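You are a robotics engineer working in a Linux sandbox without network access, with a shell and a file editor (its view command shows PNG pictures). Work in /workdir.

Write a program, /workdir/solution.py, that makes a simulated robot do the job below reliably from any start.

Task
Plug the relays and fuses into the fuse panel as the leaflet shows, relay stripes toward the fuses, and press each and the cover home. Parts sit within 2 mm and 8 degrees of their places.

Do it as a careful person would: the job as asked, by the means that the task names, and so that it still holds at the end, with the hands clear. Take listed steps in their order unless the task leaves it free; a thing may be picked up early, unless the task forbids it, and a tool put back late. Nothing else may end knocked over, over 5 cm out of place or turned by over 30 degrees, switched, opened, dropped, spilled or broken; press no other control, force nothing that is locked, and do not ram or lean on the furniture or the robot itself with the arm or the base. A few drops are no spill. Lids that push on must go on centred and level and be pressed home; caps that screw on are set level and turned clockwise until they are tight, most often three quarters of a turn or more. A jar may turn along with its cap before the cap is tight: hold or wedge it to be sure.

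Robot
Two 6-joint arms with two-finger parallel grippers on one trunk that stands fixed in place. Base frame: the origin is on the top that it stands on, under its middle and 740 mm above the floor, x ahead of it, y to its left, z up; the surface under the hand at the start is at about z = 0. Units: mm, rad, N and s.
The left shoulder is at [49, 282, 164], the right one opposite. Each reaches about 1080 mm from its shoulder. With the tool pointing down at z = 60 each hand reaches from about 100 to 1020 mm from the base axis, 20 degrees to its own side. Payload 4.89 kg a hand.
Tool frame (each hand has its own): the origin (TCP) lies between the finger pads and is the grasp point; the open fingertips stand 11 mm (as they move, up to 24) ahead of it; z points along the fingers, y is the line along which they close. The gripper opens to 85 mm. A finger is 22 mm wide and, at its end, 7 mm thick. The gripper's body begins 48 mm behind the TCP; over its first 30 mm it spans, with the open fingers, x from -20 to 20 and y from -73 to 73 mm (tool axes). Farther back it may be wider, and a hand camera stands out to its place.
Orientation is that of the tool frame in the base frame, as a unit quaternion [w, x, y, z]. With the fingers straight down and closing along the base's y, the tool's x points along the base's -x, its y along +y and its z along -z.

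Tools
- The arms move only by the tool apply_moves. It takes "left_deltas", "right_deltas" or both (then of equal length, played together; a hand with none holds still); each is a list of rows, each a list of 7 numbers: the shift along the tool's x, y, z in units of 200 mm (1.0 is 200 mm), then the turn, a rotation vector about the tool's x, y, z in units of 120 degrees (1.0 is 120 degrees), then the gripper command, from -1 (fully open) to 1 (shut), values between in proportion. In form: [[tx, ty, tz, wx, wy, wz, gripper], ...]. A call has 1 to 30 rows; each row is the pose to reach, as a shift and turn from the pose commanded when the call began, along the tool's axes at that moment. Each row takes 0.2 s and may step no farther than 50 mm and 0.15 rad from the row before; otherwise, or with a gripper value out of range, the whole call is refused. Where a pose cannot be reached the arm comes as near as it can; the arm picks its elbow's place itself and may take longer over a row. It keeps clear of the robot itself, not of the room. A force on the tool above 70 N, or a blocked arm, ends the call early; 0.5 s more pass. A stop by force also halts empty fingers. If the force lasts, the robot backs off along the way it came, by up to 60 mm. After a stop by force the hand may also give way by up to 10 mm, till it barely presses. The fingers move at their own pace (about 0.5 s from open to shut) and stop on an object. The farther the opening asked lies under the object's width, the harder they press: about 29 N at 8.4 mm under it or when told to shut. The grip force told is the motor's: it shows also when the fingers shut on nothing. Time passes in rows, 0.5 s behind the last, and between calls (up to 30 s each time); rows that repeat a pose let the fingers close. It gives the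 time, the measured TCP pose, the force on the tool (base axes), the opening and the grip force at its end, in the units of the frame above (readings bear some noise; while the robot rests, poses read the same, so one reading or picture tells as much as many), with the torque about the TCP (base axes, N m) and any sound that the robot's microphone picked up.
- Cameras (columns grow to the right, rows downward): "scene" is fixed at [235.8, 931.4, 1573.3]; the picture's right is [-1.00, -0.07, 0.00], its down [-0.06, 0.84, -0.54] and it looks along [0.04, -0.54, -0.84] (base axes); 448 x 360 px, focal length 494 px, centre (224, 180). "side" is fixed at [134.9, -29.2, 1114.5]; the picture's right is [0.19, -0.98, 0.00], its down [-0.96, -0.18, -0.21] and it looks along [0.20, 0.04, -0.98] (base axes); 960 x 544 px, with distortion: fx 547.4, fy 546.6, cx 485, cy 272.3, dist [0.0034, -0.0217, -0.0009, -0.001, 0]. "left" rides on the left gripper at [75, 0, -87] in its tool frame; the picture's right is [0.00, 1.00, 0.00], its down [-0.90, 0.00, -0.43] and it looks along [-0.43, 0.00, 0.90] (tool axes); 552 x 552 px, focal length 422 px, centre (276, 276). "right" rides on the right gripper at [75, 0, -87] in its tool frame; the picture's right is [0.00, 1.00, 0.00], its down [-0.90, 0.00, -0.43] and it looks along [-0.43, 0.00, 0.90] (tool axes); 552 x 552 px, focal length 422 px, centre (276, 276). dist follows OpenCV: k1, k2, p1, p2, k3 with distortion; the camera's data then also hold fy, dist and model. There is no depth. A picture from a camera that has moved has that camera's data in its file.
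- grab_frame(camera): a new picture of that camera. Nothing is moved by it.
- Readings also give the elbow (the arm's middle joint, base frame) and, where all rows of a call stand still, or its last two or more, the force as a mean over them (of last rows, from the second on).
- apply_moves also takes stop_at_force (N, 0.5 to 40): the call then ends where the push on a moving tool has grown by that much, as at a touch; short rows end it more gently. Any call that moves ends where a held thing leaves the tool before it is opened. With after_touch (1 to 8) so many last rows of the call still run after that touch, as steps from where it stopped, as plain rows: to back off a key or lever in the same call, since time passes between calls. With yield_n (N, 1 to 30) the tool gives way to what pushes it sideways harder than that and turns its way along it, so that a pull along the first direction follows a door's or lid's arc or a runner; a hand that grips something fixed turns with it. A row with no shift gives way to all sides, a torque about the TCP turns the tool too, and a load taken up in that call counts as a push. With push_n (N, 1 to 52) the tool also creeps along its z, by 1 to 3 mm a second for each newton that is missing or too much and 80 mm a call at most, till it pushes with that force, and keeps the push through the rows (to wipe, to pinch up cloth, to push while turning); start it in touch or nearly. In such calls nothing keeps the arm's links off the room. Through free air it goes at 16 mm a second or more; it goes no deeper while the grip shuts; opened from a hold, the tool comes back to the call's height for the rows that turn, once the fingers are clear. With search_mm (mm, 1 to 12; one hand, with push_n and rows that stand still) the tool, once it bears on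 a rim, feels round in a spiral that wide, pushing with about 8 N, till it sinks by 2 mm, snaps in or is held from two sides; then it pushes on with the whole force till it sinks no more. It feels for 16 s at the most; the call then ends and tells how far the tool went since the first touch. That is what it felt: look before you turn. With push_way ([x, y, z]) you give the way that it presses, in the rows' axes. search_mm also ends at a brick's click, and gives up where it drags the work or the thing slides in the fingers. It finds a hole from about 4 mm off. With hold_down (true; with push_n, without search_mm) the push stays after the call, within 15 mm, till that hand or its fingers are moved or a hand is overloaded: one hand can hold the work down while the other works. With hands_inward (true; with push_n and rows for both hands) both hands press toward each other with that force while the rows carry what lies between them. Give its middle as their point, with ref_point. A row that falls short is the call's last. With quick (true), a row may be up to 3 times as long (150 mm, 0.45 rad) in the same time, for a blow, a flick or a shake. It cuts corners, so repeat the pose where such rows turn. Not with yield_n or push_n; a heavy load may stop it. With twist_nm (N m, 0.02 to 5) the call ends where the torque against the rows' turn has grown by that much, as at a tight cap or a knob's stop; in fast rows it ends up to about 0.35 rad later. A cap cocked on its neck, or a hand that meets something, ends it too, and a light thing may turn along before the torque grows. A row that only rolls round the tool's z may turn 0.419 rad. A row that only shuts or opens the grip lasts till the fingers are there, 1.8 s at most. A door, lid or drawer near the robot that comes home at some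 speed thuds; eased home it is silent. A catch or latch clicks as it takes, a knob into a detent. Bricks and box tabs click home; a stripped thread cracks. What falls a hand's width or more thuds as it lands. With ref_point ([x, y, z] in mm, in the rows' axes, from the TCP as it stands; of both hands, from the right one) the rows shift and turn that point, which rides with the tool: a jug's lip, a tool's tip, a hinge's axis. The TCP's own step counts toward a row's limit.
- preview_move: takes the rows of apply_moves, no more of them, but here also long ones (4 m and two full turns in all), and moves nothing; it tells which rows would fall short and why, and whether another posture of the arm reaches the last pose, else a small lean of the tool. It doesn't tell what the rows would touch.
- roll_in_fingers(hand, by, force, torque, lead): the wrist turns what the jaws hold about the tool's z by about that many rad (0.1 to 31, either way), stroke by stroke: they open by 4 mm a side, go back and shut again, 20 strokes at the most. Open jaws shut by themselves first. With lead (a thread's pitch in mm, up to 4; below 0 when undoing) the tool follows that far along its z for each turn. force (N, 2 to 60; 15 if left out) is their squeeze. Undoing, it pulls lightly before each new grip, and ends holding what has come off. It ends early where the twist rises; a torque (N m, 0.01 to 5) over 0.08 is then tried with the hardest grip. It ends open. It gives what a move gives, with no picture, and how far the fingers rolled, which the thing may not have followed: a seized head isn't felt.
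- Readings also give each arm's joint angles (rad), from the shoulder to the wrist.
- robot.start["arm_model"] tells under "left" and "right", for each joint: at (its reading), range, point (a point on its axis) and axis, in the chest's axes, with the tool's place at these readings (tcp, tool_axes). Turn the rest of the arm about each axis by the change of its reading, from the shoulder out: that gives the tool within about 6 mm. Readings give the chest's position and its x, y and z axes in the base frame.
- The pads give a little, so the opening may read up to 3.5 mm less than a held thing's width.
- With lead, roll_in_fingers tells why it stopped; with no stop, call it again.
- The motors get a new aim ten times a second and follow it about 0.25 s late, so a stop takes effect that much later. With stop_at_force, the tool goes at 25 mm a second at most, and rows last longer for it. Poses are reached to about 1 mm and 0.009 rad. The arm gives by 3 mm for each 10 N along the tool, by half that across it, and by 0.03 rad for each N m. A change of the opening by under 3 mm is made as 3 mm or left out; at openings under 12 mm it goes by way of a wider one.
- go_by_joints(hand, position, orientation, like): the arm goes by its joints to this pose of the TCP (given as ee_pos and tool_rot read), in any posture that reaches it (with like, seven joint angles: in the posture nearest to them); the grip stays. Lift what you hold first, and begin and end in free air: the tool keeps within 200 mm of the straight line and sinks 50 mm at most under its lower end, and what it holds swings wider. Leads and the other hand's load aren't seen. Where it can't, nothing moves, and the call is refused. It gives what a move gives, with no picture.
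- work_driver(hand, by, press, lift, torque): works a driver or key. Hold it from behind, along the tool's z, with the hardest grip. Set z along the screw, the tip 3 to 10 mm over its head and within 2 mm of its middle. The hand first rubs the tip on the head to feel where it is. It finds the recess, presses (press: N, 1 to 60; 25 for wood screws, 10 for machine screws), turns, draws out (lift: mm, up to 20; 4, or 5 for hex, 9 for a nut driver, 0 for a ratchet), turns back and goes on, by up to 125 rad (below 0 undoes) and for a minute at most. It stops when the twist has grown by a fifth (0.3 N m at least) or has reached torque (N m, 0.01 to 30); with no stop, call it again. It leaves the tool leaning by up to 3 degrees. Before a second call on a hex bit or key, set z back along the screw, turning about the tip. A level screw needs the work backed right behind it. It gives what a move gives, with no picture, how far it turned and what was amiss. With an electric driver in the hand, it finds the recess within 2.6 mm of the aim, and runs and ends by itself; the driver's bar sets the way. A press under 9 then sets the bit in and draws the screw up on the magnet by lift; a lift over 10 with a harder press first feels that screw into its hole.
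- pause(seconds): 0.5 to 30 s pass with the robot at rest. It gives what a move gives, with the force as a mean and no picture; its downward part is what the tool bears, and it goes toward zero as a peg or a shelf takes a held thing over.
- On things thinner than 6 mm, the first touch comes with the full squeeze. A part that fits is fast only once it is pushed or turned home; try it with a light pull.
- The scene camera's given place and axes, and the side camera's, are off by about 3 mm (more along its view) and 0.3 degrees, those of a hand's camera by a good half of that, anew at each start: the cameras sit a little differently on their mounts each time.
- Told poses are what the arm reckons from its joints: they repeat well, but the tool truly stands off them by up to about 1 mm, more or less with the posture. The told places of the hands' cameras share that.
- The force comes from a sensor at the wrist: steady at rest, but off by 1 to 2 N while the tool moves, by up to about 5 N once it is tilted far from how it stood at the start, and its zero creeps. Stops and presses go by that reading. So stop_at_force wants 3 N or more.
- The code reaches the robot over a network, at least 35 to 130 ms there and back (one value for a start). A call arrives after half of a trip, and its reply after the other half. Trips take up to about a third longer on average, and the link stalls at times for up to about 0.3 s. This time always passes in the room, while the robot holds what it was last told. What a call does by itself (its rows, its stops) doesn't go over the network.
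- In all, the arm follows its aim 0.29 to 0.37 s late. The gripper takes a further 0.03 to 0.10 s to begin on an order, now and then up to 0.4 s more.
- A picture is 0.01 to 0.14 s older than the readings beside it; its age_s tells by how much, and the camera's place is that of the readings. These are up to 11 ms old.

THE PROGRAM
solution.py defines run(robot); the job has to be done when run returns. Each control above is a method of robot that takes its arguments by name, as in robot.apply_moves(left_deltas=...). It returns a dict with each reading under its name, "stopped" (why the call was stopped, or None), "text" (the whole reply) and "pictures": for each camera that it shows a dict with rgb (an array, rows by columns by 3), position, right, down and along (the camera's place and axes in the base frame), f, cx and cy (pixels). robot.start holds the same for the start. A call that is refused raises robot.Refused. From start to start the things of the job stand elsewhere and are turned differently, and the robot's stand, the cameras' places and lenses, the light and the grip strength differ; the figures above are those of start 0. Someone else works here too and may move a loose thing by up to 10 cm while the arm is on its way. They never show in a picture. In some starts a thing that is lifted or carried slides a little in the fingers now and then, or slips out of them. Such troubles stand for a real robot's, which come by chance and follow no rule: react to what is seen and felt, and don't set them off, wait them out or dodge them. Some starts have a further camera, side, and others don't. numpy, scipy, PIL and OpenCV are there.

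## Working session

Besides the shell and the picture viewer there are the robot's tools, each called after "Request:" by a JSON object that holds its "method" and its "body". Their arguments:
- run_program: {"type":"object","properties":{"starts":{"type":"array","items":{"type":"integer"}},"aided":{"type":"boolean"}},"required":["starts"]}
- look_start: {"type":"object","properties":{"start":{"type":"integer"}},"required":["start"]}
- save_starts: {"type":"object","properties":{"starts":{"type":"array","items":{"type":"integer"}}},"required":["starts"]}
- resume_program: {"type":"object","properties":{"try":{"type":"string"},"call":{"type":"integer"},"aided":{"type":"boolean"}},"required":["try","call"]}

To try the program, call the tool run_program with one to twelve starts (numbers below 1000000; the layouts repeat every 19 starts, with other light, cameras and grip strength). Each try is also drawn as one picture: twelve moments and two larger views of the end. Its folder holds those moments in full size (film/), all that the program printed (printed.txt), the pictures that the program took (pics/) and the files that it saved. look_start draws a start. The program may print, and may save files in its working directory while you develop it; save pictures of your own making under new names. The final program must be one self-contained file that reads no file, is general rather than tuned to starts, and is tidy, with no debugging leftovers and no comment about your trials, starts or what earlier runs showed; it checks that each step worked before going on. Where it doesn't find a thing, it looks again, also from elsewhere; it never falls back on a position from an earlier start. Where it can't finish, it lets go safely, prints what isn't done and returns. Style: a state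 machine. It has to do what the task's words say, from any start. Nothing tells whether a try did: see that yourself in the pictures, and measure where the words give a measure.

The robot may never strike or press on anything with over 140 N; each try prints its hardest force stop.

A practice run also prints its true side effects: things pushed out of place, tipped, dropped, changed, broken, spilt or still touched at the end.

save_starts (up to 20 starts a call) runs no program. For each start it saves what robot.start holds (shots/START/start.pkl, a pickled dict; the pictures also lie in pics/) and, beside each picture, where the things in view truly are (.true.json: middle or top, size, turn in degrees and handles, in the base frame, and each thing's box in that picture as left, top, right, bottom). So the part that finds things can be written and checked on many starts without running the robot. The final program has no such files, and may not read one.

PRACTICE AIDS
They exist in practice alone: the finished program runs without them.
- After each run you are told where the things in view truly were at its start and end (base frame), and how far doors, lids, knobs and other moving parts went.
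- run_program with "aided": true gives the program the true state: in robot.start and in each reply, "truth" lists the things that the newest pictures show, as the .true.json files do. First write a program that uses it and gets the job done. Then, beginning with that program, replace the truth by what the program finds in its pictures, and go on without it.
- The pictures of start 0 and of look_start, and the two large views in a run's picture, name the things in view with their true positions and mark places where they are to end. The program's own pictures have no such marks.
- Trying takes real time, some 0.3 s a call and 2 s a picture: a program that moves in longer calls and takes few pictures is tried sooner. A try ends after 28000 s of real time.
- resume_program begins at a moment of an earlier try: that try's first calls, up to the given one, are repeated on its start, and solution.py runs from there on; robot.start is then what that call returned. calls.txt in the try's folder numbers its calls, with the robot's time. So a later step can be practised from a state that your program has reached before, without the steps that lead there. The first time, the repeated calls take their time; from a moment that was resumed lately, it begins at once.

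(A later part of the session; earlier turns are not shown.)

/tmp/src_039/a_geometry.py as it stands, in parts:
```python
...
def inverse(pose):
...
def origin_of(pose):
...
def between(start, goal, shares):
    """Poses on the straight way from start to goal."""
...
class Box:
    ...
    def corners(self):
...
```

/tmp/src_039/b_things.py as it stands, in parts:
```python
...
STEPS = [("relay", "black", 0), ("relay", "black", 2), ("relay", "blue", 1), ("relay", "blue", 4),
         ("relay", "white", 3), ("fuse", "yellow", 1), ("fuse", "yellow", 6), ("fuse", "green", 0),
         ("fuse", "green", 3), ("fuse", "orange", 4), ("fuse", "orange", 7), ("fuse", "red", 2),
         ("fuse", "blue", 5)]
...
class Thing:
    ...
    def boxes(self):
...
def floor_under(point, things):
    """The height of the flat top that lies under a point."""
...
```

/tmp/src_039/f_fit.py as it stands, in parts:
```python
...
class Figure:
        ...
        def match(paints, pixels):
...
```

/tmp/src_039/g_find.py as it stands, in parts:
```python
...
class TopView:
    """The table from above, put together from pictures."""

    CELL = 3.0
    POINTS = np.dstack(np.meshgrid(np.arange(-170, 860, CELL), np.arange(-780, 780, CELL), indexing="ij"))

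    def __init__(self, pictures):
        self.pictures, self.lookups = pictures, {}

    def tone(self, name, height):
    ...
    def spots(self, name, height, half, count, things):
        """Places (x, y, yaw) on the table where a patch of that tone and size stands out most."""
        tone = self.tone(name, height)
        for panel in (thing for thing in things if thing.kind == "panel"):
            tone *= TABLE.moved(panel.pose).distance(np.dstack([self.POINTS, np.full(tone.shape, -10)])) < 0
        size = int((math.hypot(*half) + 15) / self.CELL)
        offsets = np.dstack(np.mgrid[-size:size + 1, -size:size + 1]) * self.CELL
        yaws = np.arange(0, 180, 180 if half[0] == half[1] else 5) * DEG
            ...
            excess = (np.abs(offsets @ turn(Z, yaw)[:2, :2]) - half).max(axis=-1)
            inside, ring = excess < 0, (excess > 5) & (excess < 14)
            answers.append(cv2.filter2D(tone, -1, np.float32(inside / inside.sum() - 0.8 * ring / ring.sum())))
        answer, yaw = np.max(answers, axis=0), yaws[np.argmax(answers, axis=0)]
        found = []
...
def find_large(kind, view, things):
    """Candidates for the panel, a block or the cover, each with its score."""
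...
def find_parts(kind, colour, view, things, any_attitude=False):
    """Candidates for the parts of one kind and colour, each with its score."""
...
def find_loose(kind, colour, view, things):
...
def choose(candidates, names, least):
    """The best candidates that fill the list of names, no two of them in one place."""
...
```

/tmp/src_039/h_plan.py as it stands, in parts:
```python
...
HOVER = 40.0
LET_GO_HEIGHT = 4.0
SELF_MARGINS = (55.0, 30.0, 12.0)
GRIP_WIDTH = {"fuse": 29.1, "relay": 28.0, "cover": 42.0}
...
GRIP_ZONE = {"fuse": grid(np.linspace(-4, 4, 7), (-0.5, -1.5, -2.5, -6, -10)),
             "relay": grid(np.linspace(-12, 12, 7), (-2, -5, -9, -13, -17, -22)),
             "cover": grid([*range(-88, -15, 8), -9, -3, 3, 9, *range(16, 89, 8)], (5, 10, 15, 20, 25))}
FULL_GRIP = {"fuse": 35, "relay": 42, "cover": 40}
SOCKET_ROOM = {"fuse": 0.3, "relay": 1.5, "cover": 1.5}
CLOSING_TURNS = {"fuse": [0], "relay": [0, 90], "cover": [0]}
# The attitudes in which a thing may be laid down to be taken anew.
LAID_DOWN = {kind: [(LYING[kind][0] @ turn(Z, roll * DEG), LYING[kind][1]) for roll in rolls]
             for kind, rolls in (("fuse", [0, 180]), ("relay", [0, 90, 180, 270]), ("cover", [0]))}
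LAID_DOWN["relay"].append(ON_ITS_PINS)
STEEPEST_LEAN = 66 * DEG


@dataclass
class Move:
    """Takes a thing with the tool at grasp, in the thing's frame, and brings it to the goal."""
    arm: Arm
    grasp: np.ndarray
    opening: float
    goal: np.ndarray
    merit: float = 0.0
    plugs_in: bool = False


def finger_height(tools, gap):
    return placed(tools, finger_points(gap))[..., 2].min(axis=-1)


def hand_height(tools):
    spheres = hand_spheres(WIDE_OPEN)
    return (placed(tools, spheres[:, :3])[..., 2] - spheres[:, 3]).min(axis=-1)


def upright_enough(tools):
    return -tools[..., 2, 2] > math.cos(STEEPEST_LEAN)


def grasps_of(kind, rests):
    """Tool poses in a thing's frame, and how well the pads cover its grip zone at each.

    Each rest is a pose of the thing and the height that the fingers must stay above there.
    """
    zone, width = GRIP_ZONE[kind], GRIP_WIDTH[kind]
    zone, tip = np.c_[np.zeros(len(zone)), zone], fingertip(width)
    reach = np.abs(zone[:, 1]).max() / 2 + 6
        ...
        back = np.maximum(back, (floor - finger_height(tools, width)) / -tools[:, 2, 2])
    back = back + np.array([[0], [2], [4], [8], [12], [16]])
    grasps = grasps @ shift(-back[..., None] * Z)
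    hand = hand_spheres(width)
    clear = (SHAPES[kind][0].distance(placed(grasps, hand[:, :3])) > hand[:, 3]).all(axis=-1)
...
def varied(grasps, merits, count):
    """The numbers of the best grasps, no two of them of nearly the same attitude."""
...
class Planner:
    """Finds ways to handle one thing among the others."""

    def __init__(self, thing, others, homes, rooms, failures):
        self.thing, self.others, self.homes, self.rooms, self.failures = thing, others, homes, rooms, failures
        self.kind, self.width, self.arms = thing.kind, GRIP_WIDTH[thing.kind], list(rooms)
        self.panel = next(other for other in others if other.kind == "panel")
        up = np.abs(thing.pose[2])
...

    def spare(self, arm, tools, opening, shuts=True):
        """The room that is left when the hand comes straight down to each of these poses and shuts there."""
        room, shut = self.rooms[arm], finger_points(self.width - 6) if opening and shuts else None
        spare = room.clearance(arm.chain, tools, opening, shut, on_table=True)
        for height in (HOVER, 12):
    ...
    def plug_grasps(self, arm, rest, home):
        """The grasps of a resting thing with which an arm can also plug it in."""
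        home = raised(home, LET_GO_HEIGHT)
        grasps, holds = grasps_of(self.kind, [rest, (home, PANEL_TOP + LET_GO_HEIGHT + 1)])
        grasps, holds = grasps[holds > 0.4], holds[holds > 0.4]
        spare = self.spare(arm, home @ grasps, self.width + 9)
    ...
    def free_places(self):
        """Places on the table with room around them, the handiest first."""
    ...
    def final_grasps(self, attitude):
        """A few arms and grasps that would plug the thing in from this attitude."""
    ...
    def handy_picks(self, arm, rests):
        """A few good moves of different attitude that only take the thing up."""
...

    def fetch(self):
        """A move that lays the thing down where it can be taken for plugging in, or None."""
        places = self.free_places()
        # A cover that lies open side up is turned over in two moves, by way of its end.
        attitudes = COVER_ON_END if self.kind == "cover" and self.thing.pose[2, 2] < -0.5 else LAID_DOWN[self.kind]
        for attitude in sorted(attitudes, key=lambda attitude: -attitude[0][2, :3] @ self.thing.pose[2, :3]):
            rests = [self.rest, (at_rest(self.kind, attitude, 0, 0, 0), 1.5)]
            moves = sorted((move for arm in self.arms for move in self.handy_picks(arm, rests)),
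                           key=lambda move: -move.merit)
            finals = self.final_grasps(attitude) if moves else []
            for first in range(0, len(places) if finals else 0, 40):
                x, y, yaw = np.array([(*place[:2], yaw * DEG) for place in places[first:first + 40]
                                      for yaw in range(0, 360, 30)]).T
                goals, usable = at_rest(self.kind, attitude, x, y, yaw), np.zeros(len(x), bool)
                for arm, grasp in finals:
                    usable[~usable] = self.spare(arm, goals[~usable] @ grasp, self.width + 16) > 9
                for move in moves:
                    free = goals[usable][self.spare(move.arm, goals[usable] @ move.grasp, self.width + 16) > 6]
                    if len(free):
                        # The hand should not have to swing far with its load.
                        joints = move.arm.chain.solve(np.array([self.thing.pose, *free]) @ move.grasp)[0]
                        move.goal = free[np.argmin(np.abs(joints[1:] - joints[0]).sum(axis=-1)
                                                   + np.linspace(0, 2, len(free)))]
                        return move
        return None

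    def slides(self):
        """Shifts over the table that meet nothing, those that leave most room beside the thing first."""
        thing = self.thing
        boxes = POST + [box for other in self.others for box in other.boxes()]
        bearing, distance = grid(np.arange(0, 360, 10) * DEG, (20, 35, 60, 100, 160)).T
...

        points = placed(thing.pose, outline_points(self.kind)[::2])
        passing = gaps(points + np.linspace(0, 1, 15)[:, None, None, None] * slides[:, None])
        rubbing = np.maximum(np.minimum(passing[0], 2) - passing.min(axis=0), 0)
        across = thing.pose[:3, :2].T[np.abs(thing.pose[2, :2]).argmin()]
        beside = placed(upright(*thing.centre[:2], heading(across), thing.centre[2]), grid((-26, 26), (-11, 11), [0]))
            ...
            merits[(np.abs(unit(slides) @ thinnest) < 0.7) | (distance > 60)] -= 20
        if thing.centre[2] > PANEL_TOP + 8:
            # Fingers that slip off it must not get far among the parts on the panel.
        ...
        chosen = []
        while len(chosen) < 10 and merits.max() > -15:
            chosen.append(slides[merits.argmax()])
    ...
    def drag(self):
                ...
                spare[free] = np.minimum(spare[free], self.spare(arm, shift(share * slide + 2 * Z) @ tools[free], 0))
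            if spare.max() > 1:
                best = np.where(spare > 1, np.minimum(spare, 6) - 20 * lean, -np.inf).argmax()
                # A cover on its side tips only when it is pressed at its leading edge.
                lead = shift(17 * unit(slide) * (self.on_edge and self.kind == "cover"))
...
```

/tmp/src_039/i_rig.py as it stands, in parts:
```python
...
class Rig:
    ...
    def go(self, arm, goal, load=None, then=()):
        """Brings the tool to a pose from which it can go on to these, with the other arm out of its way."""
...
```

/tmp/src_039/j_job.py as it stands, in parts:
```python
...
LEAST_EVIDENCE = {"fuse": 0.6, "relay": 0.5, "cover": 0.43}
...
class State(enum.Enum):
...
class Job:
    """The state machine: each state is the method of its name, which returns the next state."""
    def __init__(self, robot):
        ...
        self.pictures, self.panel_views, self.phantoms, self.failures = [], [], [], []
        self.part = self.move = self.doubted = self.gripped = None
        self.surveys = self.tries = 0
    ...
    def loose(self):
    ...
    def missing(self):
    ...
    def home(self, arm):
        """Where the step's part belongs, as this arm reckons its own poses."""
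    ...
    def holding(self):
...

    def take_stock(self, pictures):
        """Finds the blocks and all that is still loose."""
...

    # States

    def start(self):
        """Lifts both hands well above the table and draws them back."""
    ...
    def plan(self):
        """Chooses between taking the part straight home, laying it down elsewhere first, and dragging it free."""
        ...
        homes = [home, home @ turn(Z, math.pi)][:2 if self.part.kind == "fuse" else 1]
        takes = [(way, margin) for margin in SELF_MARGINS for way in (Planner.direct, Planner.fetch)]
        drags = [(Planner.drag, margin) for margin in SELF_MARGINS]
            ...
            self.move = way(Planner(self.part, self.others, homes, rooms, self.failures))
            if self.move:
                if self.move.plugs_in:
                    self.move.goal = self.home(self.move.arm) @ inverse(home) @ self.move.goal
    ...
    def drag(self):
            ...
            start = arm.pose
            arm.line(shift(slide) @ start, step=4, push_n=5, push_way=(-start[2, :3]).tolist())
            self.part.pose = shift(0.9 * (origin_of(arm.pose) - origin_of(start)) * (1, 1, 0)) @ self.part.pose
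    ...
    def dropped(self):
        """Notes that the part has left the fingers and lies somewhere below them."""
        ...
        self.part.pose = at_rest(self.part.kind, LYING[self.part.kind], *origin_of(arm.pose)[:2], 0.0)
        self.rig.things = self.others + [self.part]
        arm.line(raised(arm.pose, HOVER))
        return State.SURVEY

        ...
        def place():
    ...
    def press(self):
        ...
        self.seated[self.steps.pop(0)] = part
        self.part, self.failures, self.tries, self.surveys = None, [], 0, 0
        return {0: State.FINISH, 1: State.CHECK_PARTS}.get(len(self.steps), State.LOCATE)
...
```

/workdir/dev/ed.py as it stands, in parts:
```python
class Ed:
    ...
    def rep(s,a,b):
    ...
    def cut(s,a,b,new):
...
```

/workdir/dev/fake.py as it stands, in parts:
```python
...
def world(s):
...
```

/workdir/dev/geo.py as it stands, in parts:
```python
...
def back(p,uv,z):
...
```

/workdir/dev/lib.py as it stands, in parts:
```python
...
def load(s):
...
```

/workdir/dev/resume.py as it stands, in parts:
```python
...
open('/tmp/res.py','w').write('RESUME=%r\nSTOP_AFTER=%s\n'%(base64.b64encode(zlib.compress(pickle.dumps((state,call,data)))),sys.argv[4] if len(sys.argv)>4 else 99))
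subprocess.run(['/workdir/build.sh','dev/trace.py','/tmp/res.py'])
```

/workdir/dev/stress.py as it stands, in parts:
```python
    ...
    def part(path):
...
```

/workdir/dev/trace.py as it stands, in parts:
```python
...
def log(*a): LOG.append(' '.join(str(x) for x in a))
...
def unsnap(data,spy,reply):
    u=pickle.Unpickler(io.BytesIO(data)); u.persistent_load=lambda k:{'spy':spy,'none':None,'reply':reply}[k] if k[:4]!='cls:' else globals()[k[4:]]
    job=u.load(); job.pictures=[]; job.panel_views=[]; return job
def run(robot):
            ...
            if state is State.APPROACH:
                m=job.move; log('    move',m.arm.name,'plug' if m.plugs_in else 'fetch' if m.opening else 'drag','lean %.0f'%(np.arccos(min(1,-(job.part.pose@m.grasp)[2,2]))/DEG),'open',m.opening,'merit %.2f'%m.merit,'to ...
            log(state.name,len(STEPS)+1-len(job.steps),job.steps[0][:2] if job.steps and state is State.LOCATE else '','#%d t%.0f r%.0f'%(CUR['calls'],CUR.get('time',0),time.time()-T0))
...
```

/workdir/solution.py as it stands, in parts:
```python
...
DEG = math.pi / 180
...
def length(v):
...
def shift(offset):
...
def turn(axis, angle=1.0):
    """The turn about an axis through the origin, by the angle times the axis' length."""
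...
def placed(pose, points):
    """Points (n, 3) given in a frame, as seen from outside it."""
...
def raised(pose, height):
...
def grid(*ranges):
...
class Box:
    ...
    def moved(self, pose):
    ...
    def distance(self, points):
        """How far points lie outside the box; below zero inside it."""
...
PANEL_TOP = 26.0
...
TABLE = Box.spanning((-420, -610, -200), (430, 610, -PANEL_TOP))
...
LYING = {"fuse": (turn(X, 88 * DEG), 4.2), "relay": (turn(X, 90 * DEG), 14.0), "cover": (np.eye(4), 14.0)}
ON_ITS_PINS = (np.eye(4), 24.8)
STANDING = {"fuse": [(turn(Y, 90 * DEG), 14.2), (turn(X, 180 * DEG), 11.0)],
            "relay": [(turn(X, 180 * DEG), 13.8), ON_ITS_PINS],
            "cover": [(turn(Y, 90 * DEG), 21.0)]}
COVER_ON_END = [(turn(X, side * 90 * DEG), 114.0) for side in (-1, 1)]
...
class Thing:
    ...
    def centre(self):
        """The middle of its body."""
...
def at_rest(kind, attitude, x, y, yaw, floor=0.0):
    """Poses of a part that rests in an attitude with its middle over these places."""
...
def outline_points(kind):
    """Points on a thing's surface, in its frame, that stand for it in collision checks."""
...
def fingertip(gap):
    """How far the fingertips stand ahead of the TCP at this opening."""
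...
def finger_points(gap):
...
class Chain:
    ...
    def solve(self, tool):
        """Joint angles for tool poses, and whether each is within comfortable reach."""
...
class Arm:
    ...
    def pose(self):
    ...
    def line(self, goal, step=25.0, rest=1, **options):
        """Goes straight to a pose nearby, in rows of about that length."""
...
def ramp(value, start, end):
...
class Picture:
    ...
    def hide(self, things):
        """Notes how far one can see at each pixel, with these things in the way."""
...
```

View /workdir/work/m.png

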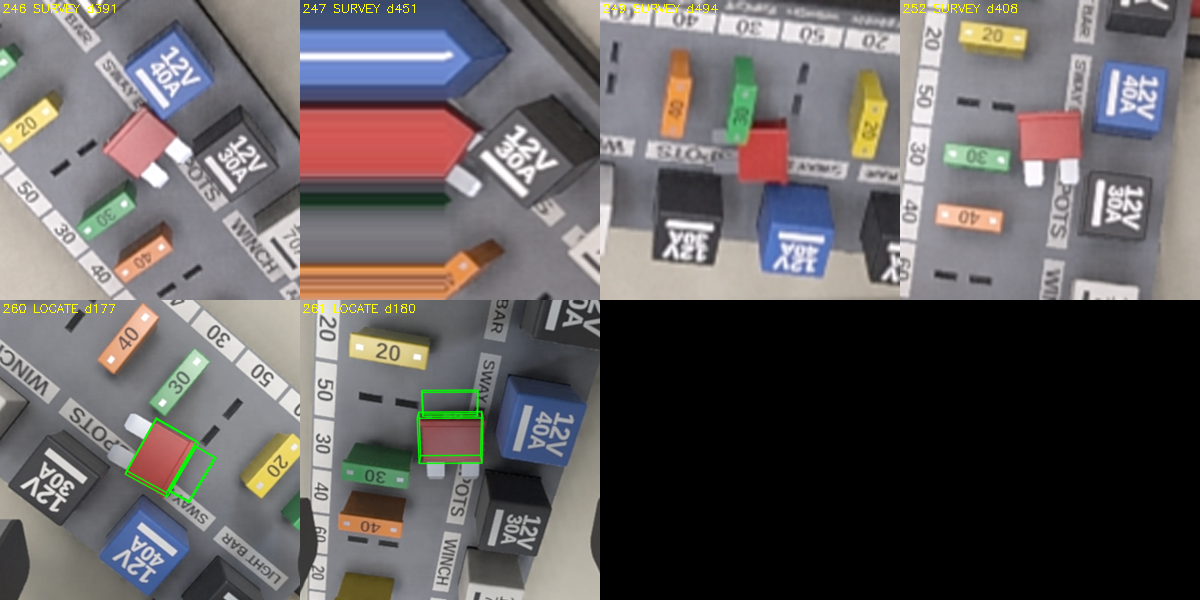

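```bash
cd /workdir; cat dev/ed.py; grep -n -E "GRIP_WIDTH|LAID_DOWN|GRIP_ZONE|FULL_GRIP|CLOSING_TURNS|self\.width|grasps_of|Move\(" src/*.py dev/*.py | cut -c1-150
python3 - <<'E'
import glob,re,numpy as np
# landing distance of drops
import pickle
for f in sorted(glob.glob('/workdir/runs/0[23][4578]_start*/log.txt')):
    L=open(f).read().splitlines(); out=[]
    name=None
    for i,l in enumerate(L):
        m=re.match(r"LOCATE \d+ \('(\w+)', '(\w*)'\)",l)
        if m: name=(m[2]+' '+m[1]).strip()
        m=re.search(r"INDUCED drop at \[(.*?)\]",l) or ('left the tool' in l and re.search(r"\[(.*?)\]",l))
        if m:
            p=np.array(m[1].split(),float)
            s=next((x for x in L[i:] if x.startswith('    stock')),'')
            c=[(float(a),float(b)) for a,b in re.findall(r"\('%s', (-?\d+), (-?\d+)\)"%name,s)]
            if c: out.append(('I' if 'INDUCED' in l else 'N')+name.split()[-1][0]+'%d'%min(np.hypot(a-p[0],b-p[1]) for a,b in c))
    if out: print(f.split('/')[-2],*out)
E
```

```text
class Ed:
    def __init__(s,p): s.p='/workdir/'+p; s.s=open(s.p).read()
    def rep(s,a,b):
        assert s.s.count(a)==1,(s.s.count(a),a); s.s=s.s.replace(a,b); return s
    def cut(s,a,b,new):
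        i=s.s.index(a); j=s.s.index(b,i) if b else len(s.s); s.s=s.s[:i]+new+s.s[j:]; return s
    def __enter__(s): return s
    def __exit__(s,t,*a):
        if t is None: open(s.p,'w').write(s.s)
src/h_plan.py:8:GRIP_WIDTH = {"fuse": 29.1, "relay": 28.0, "cover": 42.0}
src/h_plan.py:11:GRIP_ZONE = {"fuse": grid(np.linspace(-4, 4, 7), (-0.5, -1.5, -2.5, -6, -10)),
src/h_plan.py:14:FULL_GRIP = {"fuse": 35, "relay": 42, "cover": 40}
src/h_plan.py:16:CLOSING_TURNS = {"fuse": [0], "relay": [0, 90], "cover": [0]}
src/h_plan.py:18:LAID_DOWN = {kind: [(LYING[kind][0] @ turn(Z, roll * DEG), LYING[kind][1]) for roll in rolls]
src/h_plan.py:20:LAID_DOWN["relay"].append(ON_ITS_PINS)
src/h_plan.py:48:def grasps_of(kind, rests):
src/h_plan.py:53:    zone, width = GRIP_ZONE[kind], GRIP_WIDTH[kind]
src/h_plan.py:56:    quarter, lean, flip, across = grid(CLOSING_TURNS[kind], range(0, 360, 5), (0, 180),
src/h_plan.py:73:    return grasps.reshape(-1, 4, 4), (clear * holds).ravel() / FULL_GRIP[kind]
src/h_plan.py:90:        self.kind, self.width, self.arms = thing.kind, GRIP_WIDTH[thing.kind], list(rooms)
src/h_plan.py:100:        room, shut = self.rooms[arm], finger_points(self.width - 6) if opening and shuts else None
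src/h_plan.py:116:            opening = self.width + play
src/h_plan.py:128:        grasps, holds = grasps_of(self.kind, [rest, (home, PANEL_TOP + LET_GO_HEIGHT + 1)])
src/h_plan.py:130:        spare = self.spare(arm, home @ grasps, self.width + 9)
src/h_plan.py:134:            usable = self.spare(arm, home @ grasps, self.width + 9, shuts=False) > 1.5
src/h_plan.py:147:                moves.append(Move(arm, grasps[best], openings[best], home, merits[best] - 0.05 * rank, True))
src/h_plan.py:168:        grasps, holds = grasps_of(self.kind, rests)
src/h_plan.py:171:        return [Move(arm, grasps[index], openings[index], None, merits[index]) for index in varied(grasps, merits, 6)]
src/h_plan.py:177:        attitudes = COVER_ON_END if self.kind == "cover" and self.thing.pose[2, 2] < -0.5 else LAID_DOWN[self.kind]
src/h_plan.py:188:                    usable[~usable] = self.spare(arm, goals[~usable] @ grasp, self.width + 16) > 9
src/h_plan.py:190:                    free = goals[usable][self.spare(move.arm, goals[usable] @ move.grasp, self.width + 16) > 6]
src/h_plan.py:254:                move = Move(arm, inverse(thing.pose) @ lead @ tools[best], 0.0, shift(slide) @ thing.pose)
src/j_job.py:76:        return -5 < self.move.arm.gap - GRIP_WIDTH[self.part.kind] < widest
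src/j_job.py:320:        arm.grip(max(GRIP_WIDTH[self.part.kind] + 9, arm.gap + 8))
dev/evaldrop.py:10:        xy=job.fixed[0].centre[:2]+rng.normal(0,1,2)*(130,230); atts=LAID_DOWN[k][:4]*2+STANDING[k]; a=rng.integers(len(atts))
dev/evalnear.py:9:        xy=c+r*np.array([np.cos(b),np.sin(b)]); atts=LAID_DOWN[k][:4]*2+STANDING[k]; a=rng.integers(len(atts))
025_start218 Nf31
025_start220 Nr26 Nf171
025_start222 Nf27
025_start223 Nf191
037_start225 Nr30 Nf104
037_start228 Nf81 Nf76
037_start229 Nf65 Nf74 Nf93
038_start230 Ir96 Ir711 If144 If94 If135 If104 Ic544
038_start231 Ir1 Nr19 Ir34 Ir157 Nr2 If165 Nf59 If14 Nf32 If60 Nf43 If165 Ic437
038_start232 Ir4 Ir41 If33 If69 If88 If20
038_start233 Ir18 Ir29 If87 Nf55 If9 If50 Nf31 Nf141 Nf43 If29
038_start234 Ir5 Ir395 If290 If79 Nf114 If17
038_start235 Ir94 Ir125 Ir714
```

```bash
cd /workdir; cat > /tmp/e1.py <<'E'
exec(open('/workdir/dev/ed.py').read())
with Ed('src/h_plan.py') as e:
    e.cut('GRIP_WIDTH = {','def finger_height','''SOCKET_ROOM = {"fuse": 0.3, "relay": 1.5, "cover": 1.5}
STEEPEST_LEAN = 66 * DEG


@dataclass
class Grip:
    """A way to close the jaws on a thing: along the x of one of these sides, which are frames in the thing's."""
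    sides: np.ndarray
    width: float
    zone: np.ndarray  # Points (across, up) on a side that the pads should cover.
    full: int  # So many of them make a full grip.
    attitudes: list  # In these the thing may be laid down to be taken anew.
    slack: float = 0.0  # The jaws have to open by so much more.
    setbacks: tuple = (0, 2, 4, 8, 12, 16)


def lying(kind, rolls):
    tilt, height = LYING[kind]
    return [(tilt @ turn(Z, roll * DEG), height) for roll in rolls]


# The grips for plugging in. A fuse is held by the ends of its lip.
GRIPS = {
    "fuse": Grip(turn(Z, [0]), 29.1, grid(np.linspace(-4, 4, 7), (-0.5, -1.5, -2.5, -6, -10)), 35,
                 lying("fuse", [0, 180])),
    "relay": Grip(turn(Z, [0, 90 * DEG]), 28.0, grid(np.linspace(-12, 12, 7), (-2, -5, -9, -13, -17, -22)), 42,
                  lying("relay", [0, 90, 180, 270]) + [ON_ITS_PINS]),
    "cover": Grip(turn(Z, [0]), 42.0, grid([*range(-88, -15, 8), -9, -3, 3, 9, *range(16, 89, 8)], range(5, 26, 5)), 40,
                  lying("cover", [0])),
}
# A fuse whose ends can't be reached is taken between its top and its pins, on whichever side these are, or by
# its faces.
OTHER_FUSE_GRIPS = [
    Grip(shift(-11 * Z) @ turn(Y, [90 * DEG]), 33.0, grid((-0.7, 0, 0.7), (-9, -6, 6, 9)), 30, lying("fuse", [0, 180]),
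         slack=11.0),
    Grip(turn(Z, [90 * DEG]), 8.4, grid(np.linspace(-13, 13, 9), np.linspace(-21, -1, 7)), 30, STANDING["fuse"],
         setbacks=(0, 4, 8, 12, 16, 18, 20, 21, 22)),
]


@dataclass
class Move:
    """Takes a thing with the tool at grasp, in the thing's frame, and brings it to the goal."""
    arm: Arm
    grasp: np.ndarray
    opening: float
    width: float
    goal: np.ndarray
    merit: float = 0.0
    plugs_in: bool = False


''')
    e.rep('def grasps_of(kind, rests):','def grasps_of(kind, grip, rests):')
    e.rep('''    zone, width = GRIP_ZONE[kind], GRIP_WIDTH[kind]
    zone, tip = np.c_[np.zeros(len(zone)), zone], fingertip(width)
    reach = np.abs(zone[:, 1]).max() / 2 + 6
    quarter, lean, flip, across = grid(CLOSING_TURNS[kind], range(0, 360, 5), (0, 180),
                                       np.linspace(-reach, reach, 11)).T
    sides = turn(Z, quarter * DEG)
''','''    zone, width, tip = np.c_[np.zeros(len(grip.zone)), grip.zone], grip.width, fingertip(grip.width)
    reach = np.abs(zone[:, 1]).max() / 2 + 6
    side, lean, flip, across = grid(range(len(grip.sides)), range(0, 360, 5), (0, 180),
                                    np.linspace(-reach, reach, 11)).T
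    sides = grip.sides[side.astype(int)]
''')
    e.rep('''    back = back + np.array([[0], [2], [4], [8], [12], [16]])
    grasps = grasps @ shift(-back[..., None] * Z)
''','''    grasps = grasps @ shift(-np.add.outer(grip.setbacks, back)[..., None] * Z)
''')
    e.rep('(clear * holds).ravel() / FULL_GRIP[kind]','(clear * holds).ravel() / grip.full')
    e.rep('''    def __init__(self, thing, others, homes, rooms, failures):
        self.thing, self.others, self.homes, self.rooms, self.failures = thing, others, homes, rooms, failures
        self.kind, self.width, self.arms = thing.kind, GRIP_WIDTH[thing.kind], list(rooms)
''','''    def __init__(self, thing, grip, others, homes, rooms, failures):
        self.thing, self.others, self.homes, self.rooms, self.failures = thing, others, homes, rooms, failures
        self.kind, self.grip, self.last_grip, self.arms = thing.kind, grip, GRIPS[thing.kind], list(rooms)
''')
    e.rep('''    def spare(self, arm, tools, opening, shuts=True):
        """The room that is left when the hand comes straight down to each of these poses and shuts there."""
        room, shut = self.rooms[arm], finger_points(self.width - 6) if opening and shuts else None
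''','''    def spare(self, arm, tools, opening, width=None):
        """The room that is left when the hand comes straight down to each pose, and shuts there on that width."""
        room, shut = self.rooms[arm], finger_points(width - 6) if width else None
''')
    e.rep('''            opening = self.width + play
            spare = self.spare(arm, tools, opening)
''','''            opening = self.grip.width + self.grip.slack + play
            spare = self.spare(arm, tools, opening, self.grip.width)
''')
    e.rep('''        home = raised(home, LET_GO_HEIGHT)
        grasps, holds = grasps_of(self.kind, [rest, (home, PANEL_TOP + LET_GO_HEIGHT + 1)])
''','''        home, width = raised(home, LET_GO_HEIGHT), self.last_grip.width
        grasps, holds = grasps_of(self.kind, self.last_grip, [rest, (home, PANEL_TOP + LET_GO_HEIGHT + 1)])
''')
    e.rep('spare = self.spare(arm, home @ grasps, self.width + 9)','spare = self.spare(arm, home @ grasps, width + 9, width)')
    e.rep('self.spare(arm, home @ grasps, self.width + 9, shuts=False) > 1.5','self.spare(arm, home @ grasps, width + 9) > 1.5')
    e.rep('''                moves.append(Move(arm, grasps[best], openings[best], home, merits[best] - 0.05 * rank, True))
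''','''                merit = merits[best] - 0.05 * rank
                moves.append(Move(arm, grasps[best], openings[best], self.grip.width, home, merit, plugs_in=True))
''')
    e.rep('grasps, holds = grasps_of(self.kind, rests)','grasps, holds = grasps_of(self.kind, self.grip, rests)')
    e.rep('''        return [Move(arm, grasps[index], openings[index], None, merits[index]) for index in varied(grasps, merits, 6)]
''','''        return [Move(arm, grasps[index], openings[index], self.grip.width, None, merits[index])
                for index in varied(grasps, merits, 6)]
''')
    e.cut('    def fetch(self):','    def slides(self):','''    def fetch(self):
        """A move that lays the thing down where it can be taken for plugging in, or None."""
        places, width = self.free_places(), self.last_grip.width
        # A cover that lies open side up is turned over in two moves, by way of its end.
        attitudes = COVER_ON_END if self.kind == "cover" and self.thing.pose[2, 2] < -0.5 else self.grip.attitudes
        for attitude in sorted(attitudes, key=lambda attitude: -attitude[0][2, :3] @ self.thing.pose[2, :3]):
            rests = [self.rest, (at_rest(self.kind, attitude, 0, 0, 0), 1.5)]
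            moves = sorted((move for arm in self.arms for move in self.handy_picks(arm, rests)),
                           key=lambda move: -move.merit)
            # A fuse that is stood on its edge will be tipped over before it is plugged in.
            last = LYING["fuse"] if attitudes is STANDING["fuse"] else attitude
            finals = self.final_grasps(last) if moves else []
            for first in range(0, len(places) if finals else 0, 40):
                x, y, yaw = np.array([(*place[:2], yaw * DEG) for place in places[first:first + 40]
                                      for yaw in range(0, 360, 30)]).T
                ready, usable = at_rest(self.kind, last, x, y, yaw), np.zeros(len(x), bool)
                for arm, grasp in finals:
                    usable[~usable] = self.spare(arm, ready[~usable] @ grasp, width + 16, width) > 9
                goals = at_rest(self.kind, attitude, x, y, yaw)[usable]
                for move in moves:
                    free = goals[self.spare(move.arm, goals @ move.grasp, move.width + 16, move.width) > 6]
                    if len(free):
                        # The hand should not have to swing far with its load.
                        joints = move.arm.chain.solve(np.array([self.thing.pose, *free]) @ move.grasp)[0]
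                        move.goal = free[np.argmin(np.abs(joints[1:] - joints[0]).sum(axis=-1)
                                                   + np.linspace(0, 2, len(free)))]
                        return move
        return None

''')
    e.rep('''        points = placed(thing.pose, outline_points(self.kind)[::2])
''','''        points = placed(thing.pose, outline_points(self.kind)[::2])
        if self.kind == "fuse" and not thing.facing_known:
            points = np.vstack([points, 2 * thing.centre - points])
''')
    e.rep('if thing.centre[2] > PANEL_TOP + 8:','if thing.centre[2] > PANEL_TOP:')
    e.rep('''            if spare.max() > 1:
                best = np.where(spare > 1, np.minimum(spare, 6) - 20 * lean, -np.inf).argmax()
''','''            steps = shift(np.linspace(0, 1, 2 + int(length(slide) / 6))[:, None] * slide + 2 * Z)
            ranking = np.argsort(20 * lean - np.minimum(spare, 6))
            best = next((index for index in ranking[spare[ranking] > 1][:12]
                         if self.spare(arm, steps @ tools[index], 0).min() > 1), None)
            if best is not None:
''')
    e.rep('lead @ tools[best], 0.0, shift(slide)','lead @ tools[best], 0.0, 0.0, shift(slide)')
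with Ed('src/j_job.py') as e:
    e.rep('self.move.arm.gap - GRIP_WIDTH[self.part.kind] < widest','self.move.arm.gap - self.move.width < widest')
    e.rep('arm.grip(max(GRIP_WIDTH[self.part.kind] + 9, arm.gap + 8))','arm.grip(max(self.move.width + 9, arm.gap + 8))')
    e.cut('        takes = [(way, margin)','            if self.move:\n','''        grip = GRIPS[self.part.kind]
        takes = [(way, grip, margin) for margin in SELF_MARGINS for way in (Planner.direct, Planner.fetch)]
        drags = [(Planner.drag, grip, margin) for margin in SELF_MARGINS]
        lifts = [(Planner.fetch, other, margin) for margin in SELF_MARGINS[:2] for other in OTHER_FUSE_GRIPS
                 if self.part.kind == "fuse" and (self.part.centre[2] > PANEL_TOP or self.tries >= 6)]
        # Tight grasps come after dragging, unless that has been tried for long.
        ways = takes[:4] + lifts + drags[:2] + takes[4:] + drags[2:] if self.tries < 6 else takes + lifts + drags
        for way, grip, margin in ways:
            rooms = {arm: self.rig.room(arm, margin, self.others) for arm in self.rig.arms}
            self.move = way(Planner(self.part, grip, self.others, homes, rooms, self.failures))
''')
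    # drop prior
    e.rep('self.part = self.move = self.doubted = self.gripped = None','self.part = self.move = self.doubted = self.gripped = self.fell_at = None')
    e.cut('    def take_stock(self, pictures):','    # States','''    def doubt(self, thing):
        """How much less a find counts for lying where nothing was found before, or far from where it fell."""
        doubt = 0.1 * sum(name == thing.name and length(thing.centre - place) < 15 for name, place in self.phantoms)
        if self.fell_at is not None and thing.name == self.missing[0]:
            doubt += 0.14 * ramp(length(thing.centre - self.fell_at), 150, 300)
        return doubt

    def take_stock(self, pictures):
        """Finds the blocks and all that is still loose."""
        things = list(self.fixed)
        blocks = ["relay block", "fuse block"]
        for picture in pictures:
            picture.hide(things)
        view = TopView(pictures)
        things += choose([found for kind in blocks for found in find_large(kind, view, things)], blocks, 0.45)
        for picture in pictures:
            picture.hide(things)
        view = TopView(pictures)

        def rated(found):
            return [(score - self.doubt(thing), thing) for score, thing in found]

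        candidates = [candidate for kind, colour in sorted({step[:2] for step in self.steps})
                      for candidate in rated(find_loose(kind, colour, view, things))]
        kind, colour, _ = self.steps[0]
        wanted = [name for name in self.missing if name == self.missing[0]]
        if kind != "cover" and len(choose(candidates, wanted, LEAST_EVIDENCE[kind] - 0.1)) < len(wanted):
            candidates += rated(find_parts(kind, colour, TopView(pictures, self.fell_at), things, any_attitude=True))
        self.rig.things = things + choose(candidates, self.missing, 0.3)
        self.part = None

''')
    e.rep('''        self.rig.things = self.others + [self.part]
        arm.line(raised(arm.pose, HOVER))
        return State.SURVEY''','''        self.rig.things, self.fell_at = self.others + [self.part], self.part.centre
        arm.line(raised(arm.pose, HOVER))
        return State.SURVEY''')
    e.rep('self.part, self.failures, self.tries, self.surveys = None, [], 0, 0','self.part, self.fell_at, self.failures, self.tries, self.surveys = None, None, [], 0, 0')
with Ed('src/g_find.py') as e:
    e.rep('''    """The table from above, put together from pictures."""
''','''    """The table from above, put together from pictures; what lies far from its focus counts less."""
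''')
    e.rep('''    def __init__(self, pictures):
        self.pictures, self.lookups = pictures, {}
''','''    def __init__(self, pictures, focus=None):
        self.pictures, self.lookups = pictures, {}
        self.weight = 1.0 if focus is None else 1 - 0.6 * ramp(length(self.POINTS - focus[:2]), 100, 250)
''')
    e.rep('''            tone *= TABLE.moved(panel.pose).distance(np.dstack([self.POINTS, np.full(tone.shape, -10)])) < 0
''','''            inside = -TABLE.moved(panel.pose).distance(np.dstack([self.POINTS, np.full(tone.shape, -100)]))
            tone, weight = tone * (inside > 0), weight * (inside > 25)
''')
    e.rep('''        tone = self.tone(name, height)
        for panel''','''        tone, weight = self.tone(name, height), self.weight
        for panel''')
    e.rep('answer, yaw = np.max(answers, axis=0), yaws','answer, yaw = weight * np.max(answers, axis=0), yaws')
    e.rep('''            inside, ring = excess < 0, (excess > 5) & (excess < 14)
            answers.append(cv2.filter2D(tone, -1, np.float32(inside / inside.sum() - 0.8 * ring / ring.sum())))''','''            patch, ring = excess < 0, (excess > 5) & (excess < 14)
            answers.append(cv2.filter2D(tone, -1, np.float32(patch / patch.sum() - 0.8 * ring / ring.sum())))''')
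E
python3 /tmp/e1.py; sed -i 's/LAID_DOWN\[k\]/GRIPS[k].attitudes/' dev/evaldrop.py dev/evalnear.py; ./build.sh; awk 'length>120' solution.py; nproc; cat dev/evalplan.py
```

```text
2
exec(open('/workdir/dev/fake.py').read())
for s in eval(sys.argv[1]):
    job=world(s); t0=time.time(); out=[]
    while job.steps:
        k,c,_=job.steps[0]; loose=[t for t in job.rig.things if (t.kind,t.colour)==(k,c) and t not in job.fixed]
        job.part=loose[0]; where=job.part.centre[:2].round(); seq,ok=simulate(job)
        out.append('+'.join(seq)+('' if ok else f'[FAIL {job.part.name} {where}]'))
        job.part.pose=job.home(job.rig.arms[0]); job.fixed.append(job.part); job.steps=job.steps[1:]; job.failures=[]
    print(s,'%.0fs'%(time.time()-t0),*out,flush=True)
```

```bash
cd /workdir; export OMP_NUM_THREADS=1; cat > dev/evalpanel.py <<'E'
exec(open('/workdir/dev/fake.py').read())
import copy
base={s:world(s) for s in (0,1,2,3,4,5,6,8,9,10,12,13,18)}
def case(seed):
    rng=np.random.default_rng(seed); s=rng.choice(list(base)); job=copy.deepcopy(base[s]); n=rng.integers(7,13)
    for i in range(n+1):
        k,c,_=job.steps[0]; job.part=[t for t in job.rig.things if (t.kind,t.colour)==(k,c) and t not in job.fixed][0]
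        if i<n: job.part.pose=job.home(job.rig.arms[0]); job.fixed.append(job.part); job.steps=job.steps[1:]
    atts=GRIPS[k].attitudes+STANDING[k]; a=rng.integers(len(atts))
    while True:
        xy=job.fixed[0].pose[:2,3]+rng.uniform(-1,1,2)*(50,110)
        job.part.pose=at_rest(k,atts[a],*xy,rng.uniform(0,6.3),PANEL_TOP)
        pts=placed(job.part.pose,outline_points(k))
        if min(b.distance(pts).min() for b in [b for t in job.others for b in t.boxes()])>-0.5 and min(job.part.boxes()[0].distance(b.corners()).min() for t in job.others for b in t.boxes())>0: break
    job.part.facing_known=False
    return job,f'{seed} L{s} n{n} {(xy-job.fixed[0].pose[:2,3]).round()} att{a} z{(10*job.part.pose[:3,2]).round()}'
def sim(job):
    out=[]
    for n in range(5):
        job.tries=n+1; t0=time.time(); st=job.plan(); m=job.move
        if st is not State.APPROACH: return out+['NONE']
        tool=job.part.pose@m.grasp
        out.append(('F%.0f'%m.width if m.opening else 'D%s'%(origin_of(m.goal)-origin_of(job.part.pose))[:2].round())+' lean%.0f (%.0fs)'%(np.arccos(min(1,-tool[2,2]))/DEG,time.time()-t0))
        if m.opening: return out+['up%.1f'%m.goal[2,2]]
        c0=job.part.centre; job.part.pose=between(job.part.pose,m.goal,0.9); c=job.part.centre
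        if floor_under(c,job.others)==0: return out+['off']
    return out+['FAIL']
if __name__=='__main__':
  for seed in eval(sys.argv[1]):
    job,txt=case(seed); print(txt,*sim(job),flush=True)
E
(timeout 550 python3 dev/evalpanel.py "range(0,30)" > /tmp/a.txt 2>&1 &); timeout 550 python3 dev/evalpanel.py "range(30,60)" > /tmp/b.txt 2>&1; sleep 20; cat /tmp/a.txt /tmp/b.txt | sed 's/  */ /g'
```

```text
0 L13 n10 [ 4. 96.] att2 z[ 4. -9. 0.] D[-12. -33.] lean0 (24s) F8 lean15 (13s) up0.0
1 L6 n10 [-8. 72.] att3 z[ 0. 0. -10.] F8 lean0 (8s) up-1.0
2 L12 n8 [-23. 35.] att0 z[-4. 9. 0.] F29 lean2 (5s) up0.0
3 L12 n7 [-7. -5.] att0 z[ 8. -5. 0.] F29 lean3 (2s) up0.0
4 L10 n12 [ -2. -15.] att3 z[ -0. -0. -10.] F8 lean5 (8s) up-1.0
5 L9 n11 [ 2. -47.] att0 z[ 3. -9. 0.] D[-17. 10.] lean0 (6s) F29 lean17 (3s) up0.0
6 L5 n10 [-13. -28.] att2 z[10. -1. 0.] F8 lean0 (14s) up0.0
7 L18 n10 [-22. -54.] att2 z[-9. 3. 0.] F8 lean0 (12s) up0.0
8 L10 n8 [-11. -14.] att0 z[7. 7. 0.] F29 lean2 (4s) up0.0
9 L5 n12 [10. 61.] att3 z[ -0. 0. -10.] D[-17. -10.] lean0 (15s) D[20. -3.] lean0 (17s) D[-20. 3.] lean0 (14s) D[20. -3.] lean0 (18s) D[-20. 3.] lean0 (14s) FAIL
10 L12 n12 [ -5. -50.] att1 z[-7. -7. 0.] F29 lean2 (4s) up0.0
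11 L1 n7 [ 1. 36.] att3 z[ 0. 0. -10.] D[-13. -15.] lean0 (18s) F8 lean0 (14s) up-1.0
12 L8 n8 [-27. 37.] att3 z[ 0. -0. -10.] F8 lean10 (11s) up-1.0
13 L13 n12 [45. 25.] att3 z[ 0. -0. -10.] F8 lean45 (7s) up-1.0
14 L1 n11 [ 5. 58.] att2 z[ -2. -10. 0.] D[-30. -18.] lean0 (34s) F8 lean0 (23s) up0.0
15 L18 n11 [-35. 48.] att2 z[-6. 8. 0.] F8 lean0 (14s) up0.0
16 L8 n10 [-41. -33.] att3 z[ -0. 0. -10.] F8 lean10 (6s) up-1.0
17 L10 n12 [ 6. -29.] att0 z[10. -2. 0.] D[-10. 17.] lean36 (8s) F29 lean3 (4s) up0.0
18 L13 n9 [ -2. -83.] att0 z[9. 4. 0.] D[-12. -33.] lean0 (15s) F29 lean2 (5s) up0.0
19 L8 n9 [ -6. -20.] att1 z[-7. 8. 0.] F29 lean3 (3s) up0.0
20 L13 n8 [-38. 5.] att1 z[5. 8. 0.] F29 lean2 (4s) up0.0
21 L3 n11 [-6. 34.] att1 z[4. 9. 0.] D[ 0. 20.] lean0 (14s) D[ -3. -20.] lean0 (17s) D[-19. 7.] lean0 (19s) F29 lean3 (3s) up0.0
22 L12 n9 [-41. 34.] att2 z[-10. 2. 0.] F8 lean5 (12s) up0.0
23 L0 n11 [ 9. -34.] att1 z[10. -0. 0.] D[-10. 17.] lean36 (7s) F29 lean3 (4s) up0.0
24 L4 n8 [30. 22.] att3 z[ 0. -0. -10.] D[-18. -30.] lean0 (52s) F8 lean5 (7s) up-1.0
30 L1 n8 [-41. 20.] att3 z[ -0. -0. -10.] F8 lean0 (15s) up-1.0
31 L8 n12 [ -3. -52.] att1 z[10. -1. 0.] F29 lean3 (4s) up0.0
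32 L13 n7 [-12. -39.] att3 z[ -0. 0. -10.] F8 lean5 (13s) up-1.0
33 L13 n9 [-45. -85.] att1 z[8. 6. 0.] D[-20. 0.] lean0 (7s) F29 lean2 (5s) up0.0
34 L0 n7 [-26. 33.] att0 z[ 1. 10. 0.] F29 lean2 (5s) up0.0
35 L1 n9 [-50. -10.] att3 z[ -0. -0. -10.] F8 lean35 (9s) up-1.0
36 L4 n8 [1. 8.] att1 z[-7. -7. 0.] F29 lean3 (3s) up0.0
37 L2 n11 [-43. 45.] att2 z[-4. 9. 0.] F8 lean5 (16s) up0.0
38 L3 n9 [ 2. 27.] att1 z[-8. 6. 0.] D[-20. 0.] lean18 (20s) D[20. 3.] lean18 (16s) D[-10. 17.] lean0 (10s) F29 lean8 (2s) up0.0
39 L18 n10 [-20. 46.] att0 z[10. -1. 0.] D[ 13. -15.] lean0 (8s) F29 lean2 (4s) up0.0
40 L8 n11 [-39. 30.] att0 z[ 3. -10. 0.] F29 lean3 (3s) up0.0
41 L9 n12 [-15. 3.] att3 z[ -0. 0. -10.] D[ 10. -17.] lean0 (70s) F8 lean0 (9s) up-1.0
42 L1 n11 [ -3. -100.] att2 z[6. 8. 0.] F8 lean0 (12s) up0.0
43 L6 n10 [ -8. -11.] att1 z[ -3. -10. 0.] F33 lean2 (5s) up0.0
44 L9 n7 [ -9. 103.] att3 z[ 0. -0. -10.] F8 lean0 (9s) up-1.0
45 L18 n10 [26. 69.] att2 z[-10. -1. 0.] NONE
46 L6 n12 [ 1. 55.] att0 z[-7. -7. 0.] NONE
47 L1 n11 [ -3. -87.] att2 z[10. -2. 0.] F8 lean5 (17s) up0.0
48 L1 n9 [-41. -5.] att1 z[7. 7. 0.] D[-20. 0.] lean0 (8s) F29 lean2 (5s) up0.0
49 L0 n9 [ 1. -85.] att3 z[ -0. -0. -10.] F8 lean5 (9s) up-1.0
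50 L12 n11 [ 5. 104.] att2 z[ 1. 10. 0.] D[-15. -13.] lean0 (27s) F8 lean0 (13s) up0.0
51 L4 n12 [-25. -61.] att3 z[ -0. -0. -10.] F8 lean35 (7s) up-1.0
52 L18 n10 [ 2. -109.] att1 z[-3. 9. 0.] F33 lean2 (4s) up0.0
53 L10 n7 [-17. 95.] att2 z[8. 6. 0.] F8 lean0 (16s) up0.0
54 L4 n8 [-42. 17.] att1 z[ 5. -9. 0.] F29 lean2 (5s) up0.0
55 L18 n11 [ 10. -101.] att2 z[-5. 8. 0.] D[-20. 3.] lean0 (27s) F8 lean30 (12s) up0.0
56 L4 n11 [-30. -47.] att1 z[-10. 2. 0.] F33 lean2 (5s) up0.0
57 L0 n11 [-21. -36.] att3 z[ 0. -0. -10.] F8 lean5 (10s) up-1.0
58 L6 n8 [-36. -43.] att2 z[6. 8. 0.] F8 lean15 (11s) up0.0
59 L12 n10 [-39. -34.] att2 z[-6. 8. 0.] F8 lean15 (10s) up0.0
```

```bash
cd /workdir; python3 - <<'E'
exec(open('/workdir/dev/ed.py').read())
with Ed('src/h_plan.py') as e:
    e.rep('while len(chosen) < 10 and merits.max() > -15:','while len(chosen) < 10 and merits.max() > (-15 if len(chosen) > 1 else -29):')
with Ed('src/j_job.py') as e:
    e.rep('arm.line(shift(slide) @ start, step=4, push_n=5, push_way=(-start[2, :3]).tolist())','arm.line(shift(slide) @ start, step=4, push_n=5, push_way=(-start[2, :3]).tolist(), stop_at_force=12)')
with Ed('dev/trace.py') as e:
    e.rep("'open',m.opening,","'open',m.opening,'w',m.width,")
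    e.rep("job=u.load(); job.pictures=[];","job=u.load(); job.__dict__.setdefault('fell_at',None); job.pictures=[];")
E
cat > dev/stress2.py <<'E'

# ---- experiment: let parts go over the panel
import random
_rnd=random.Random()
DROPS={2:1,4:1,7:1,8:1,9:1,10:1,11:1,12:2}
def _carry(self):
    move,arm=self.move,self.move.arm; n=len(STEPS)+1-len(self.steps); D=CUR.setdefault('dropped',{})
    if not move.plugs_in or D.get(n,0)>=DROPS.get(n,0): return _old_carry(self)
    load = placed(inverse(move.grasp), outline_points(self.part.kind)); tool=move.goal@move.grasp
    at=placed(self.fixed[0].pose,np.array([[_rnd.uniform(-35,35),_rnd.uniform(-90,90),0]]))[0]
    off=(at-origin_of(move.goal))*(1,1,0)
    if not (self.holding() and self.rig.go(arm, shift(off)@raised(tool, HOVER+_rnd.uniform(5,35))@turn(Y,_rnd.uniform(-0.4,0.4)), load) and self.holding()): return _old_carry(self)
    D[n]=D.get(n,0)+1; log('    INDUCED drop at',origin_of(arm.pose).round())
    arm.grip(arm.gap+14); arm.grip(0)
    return self.dropped()
_old_carry=Job.carry; Job.carry=_carry
E
./build.sh dev/trace.py dev/stress2.py; awk 'length>120' src/*.py
```

```text
(no output)
```

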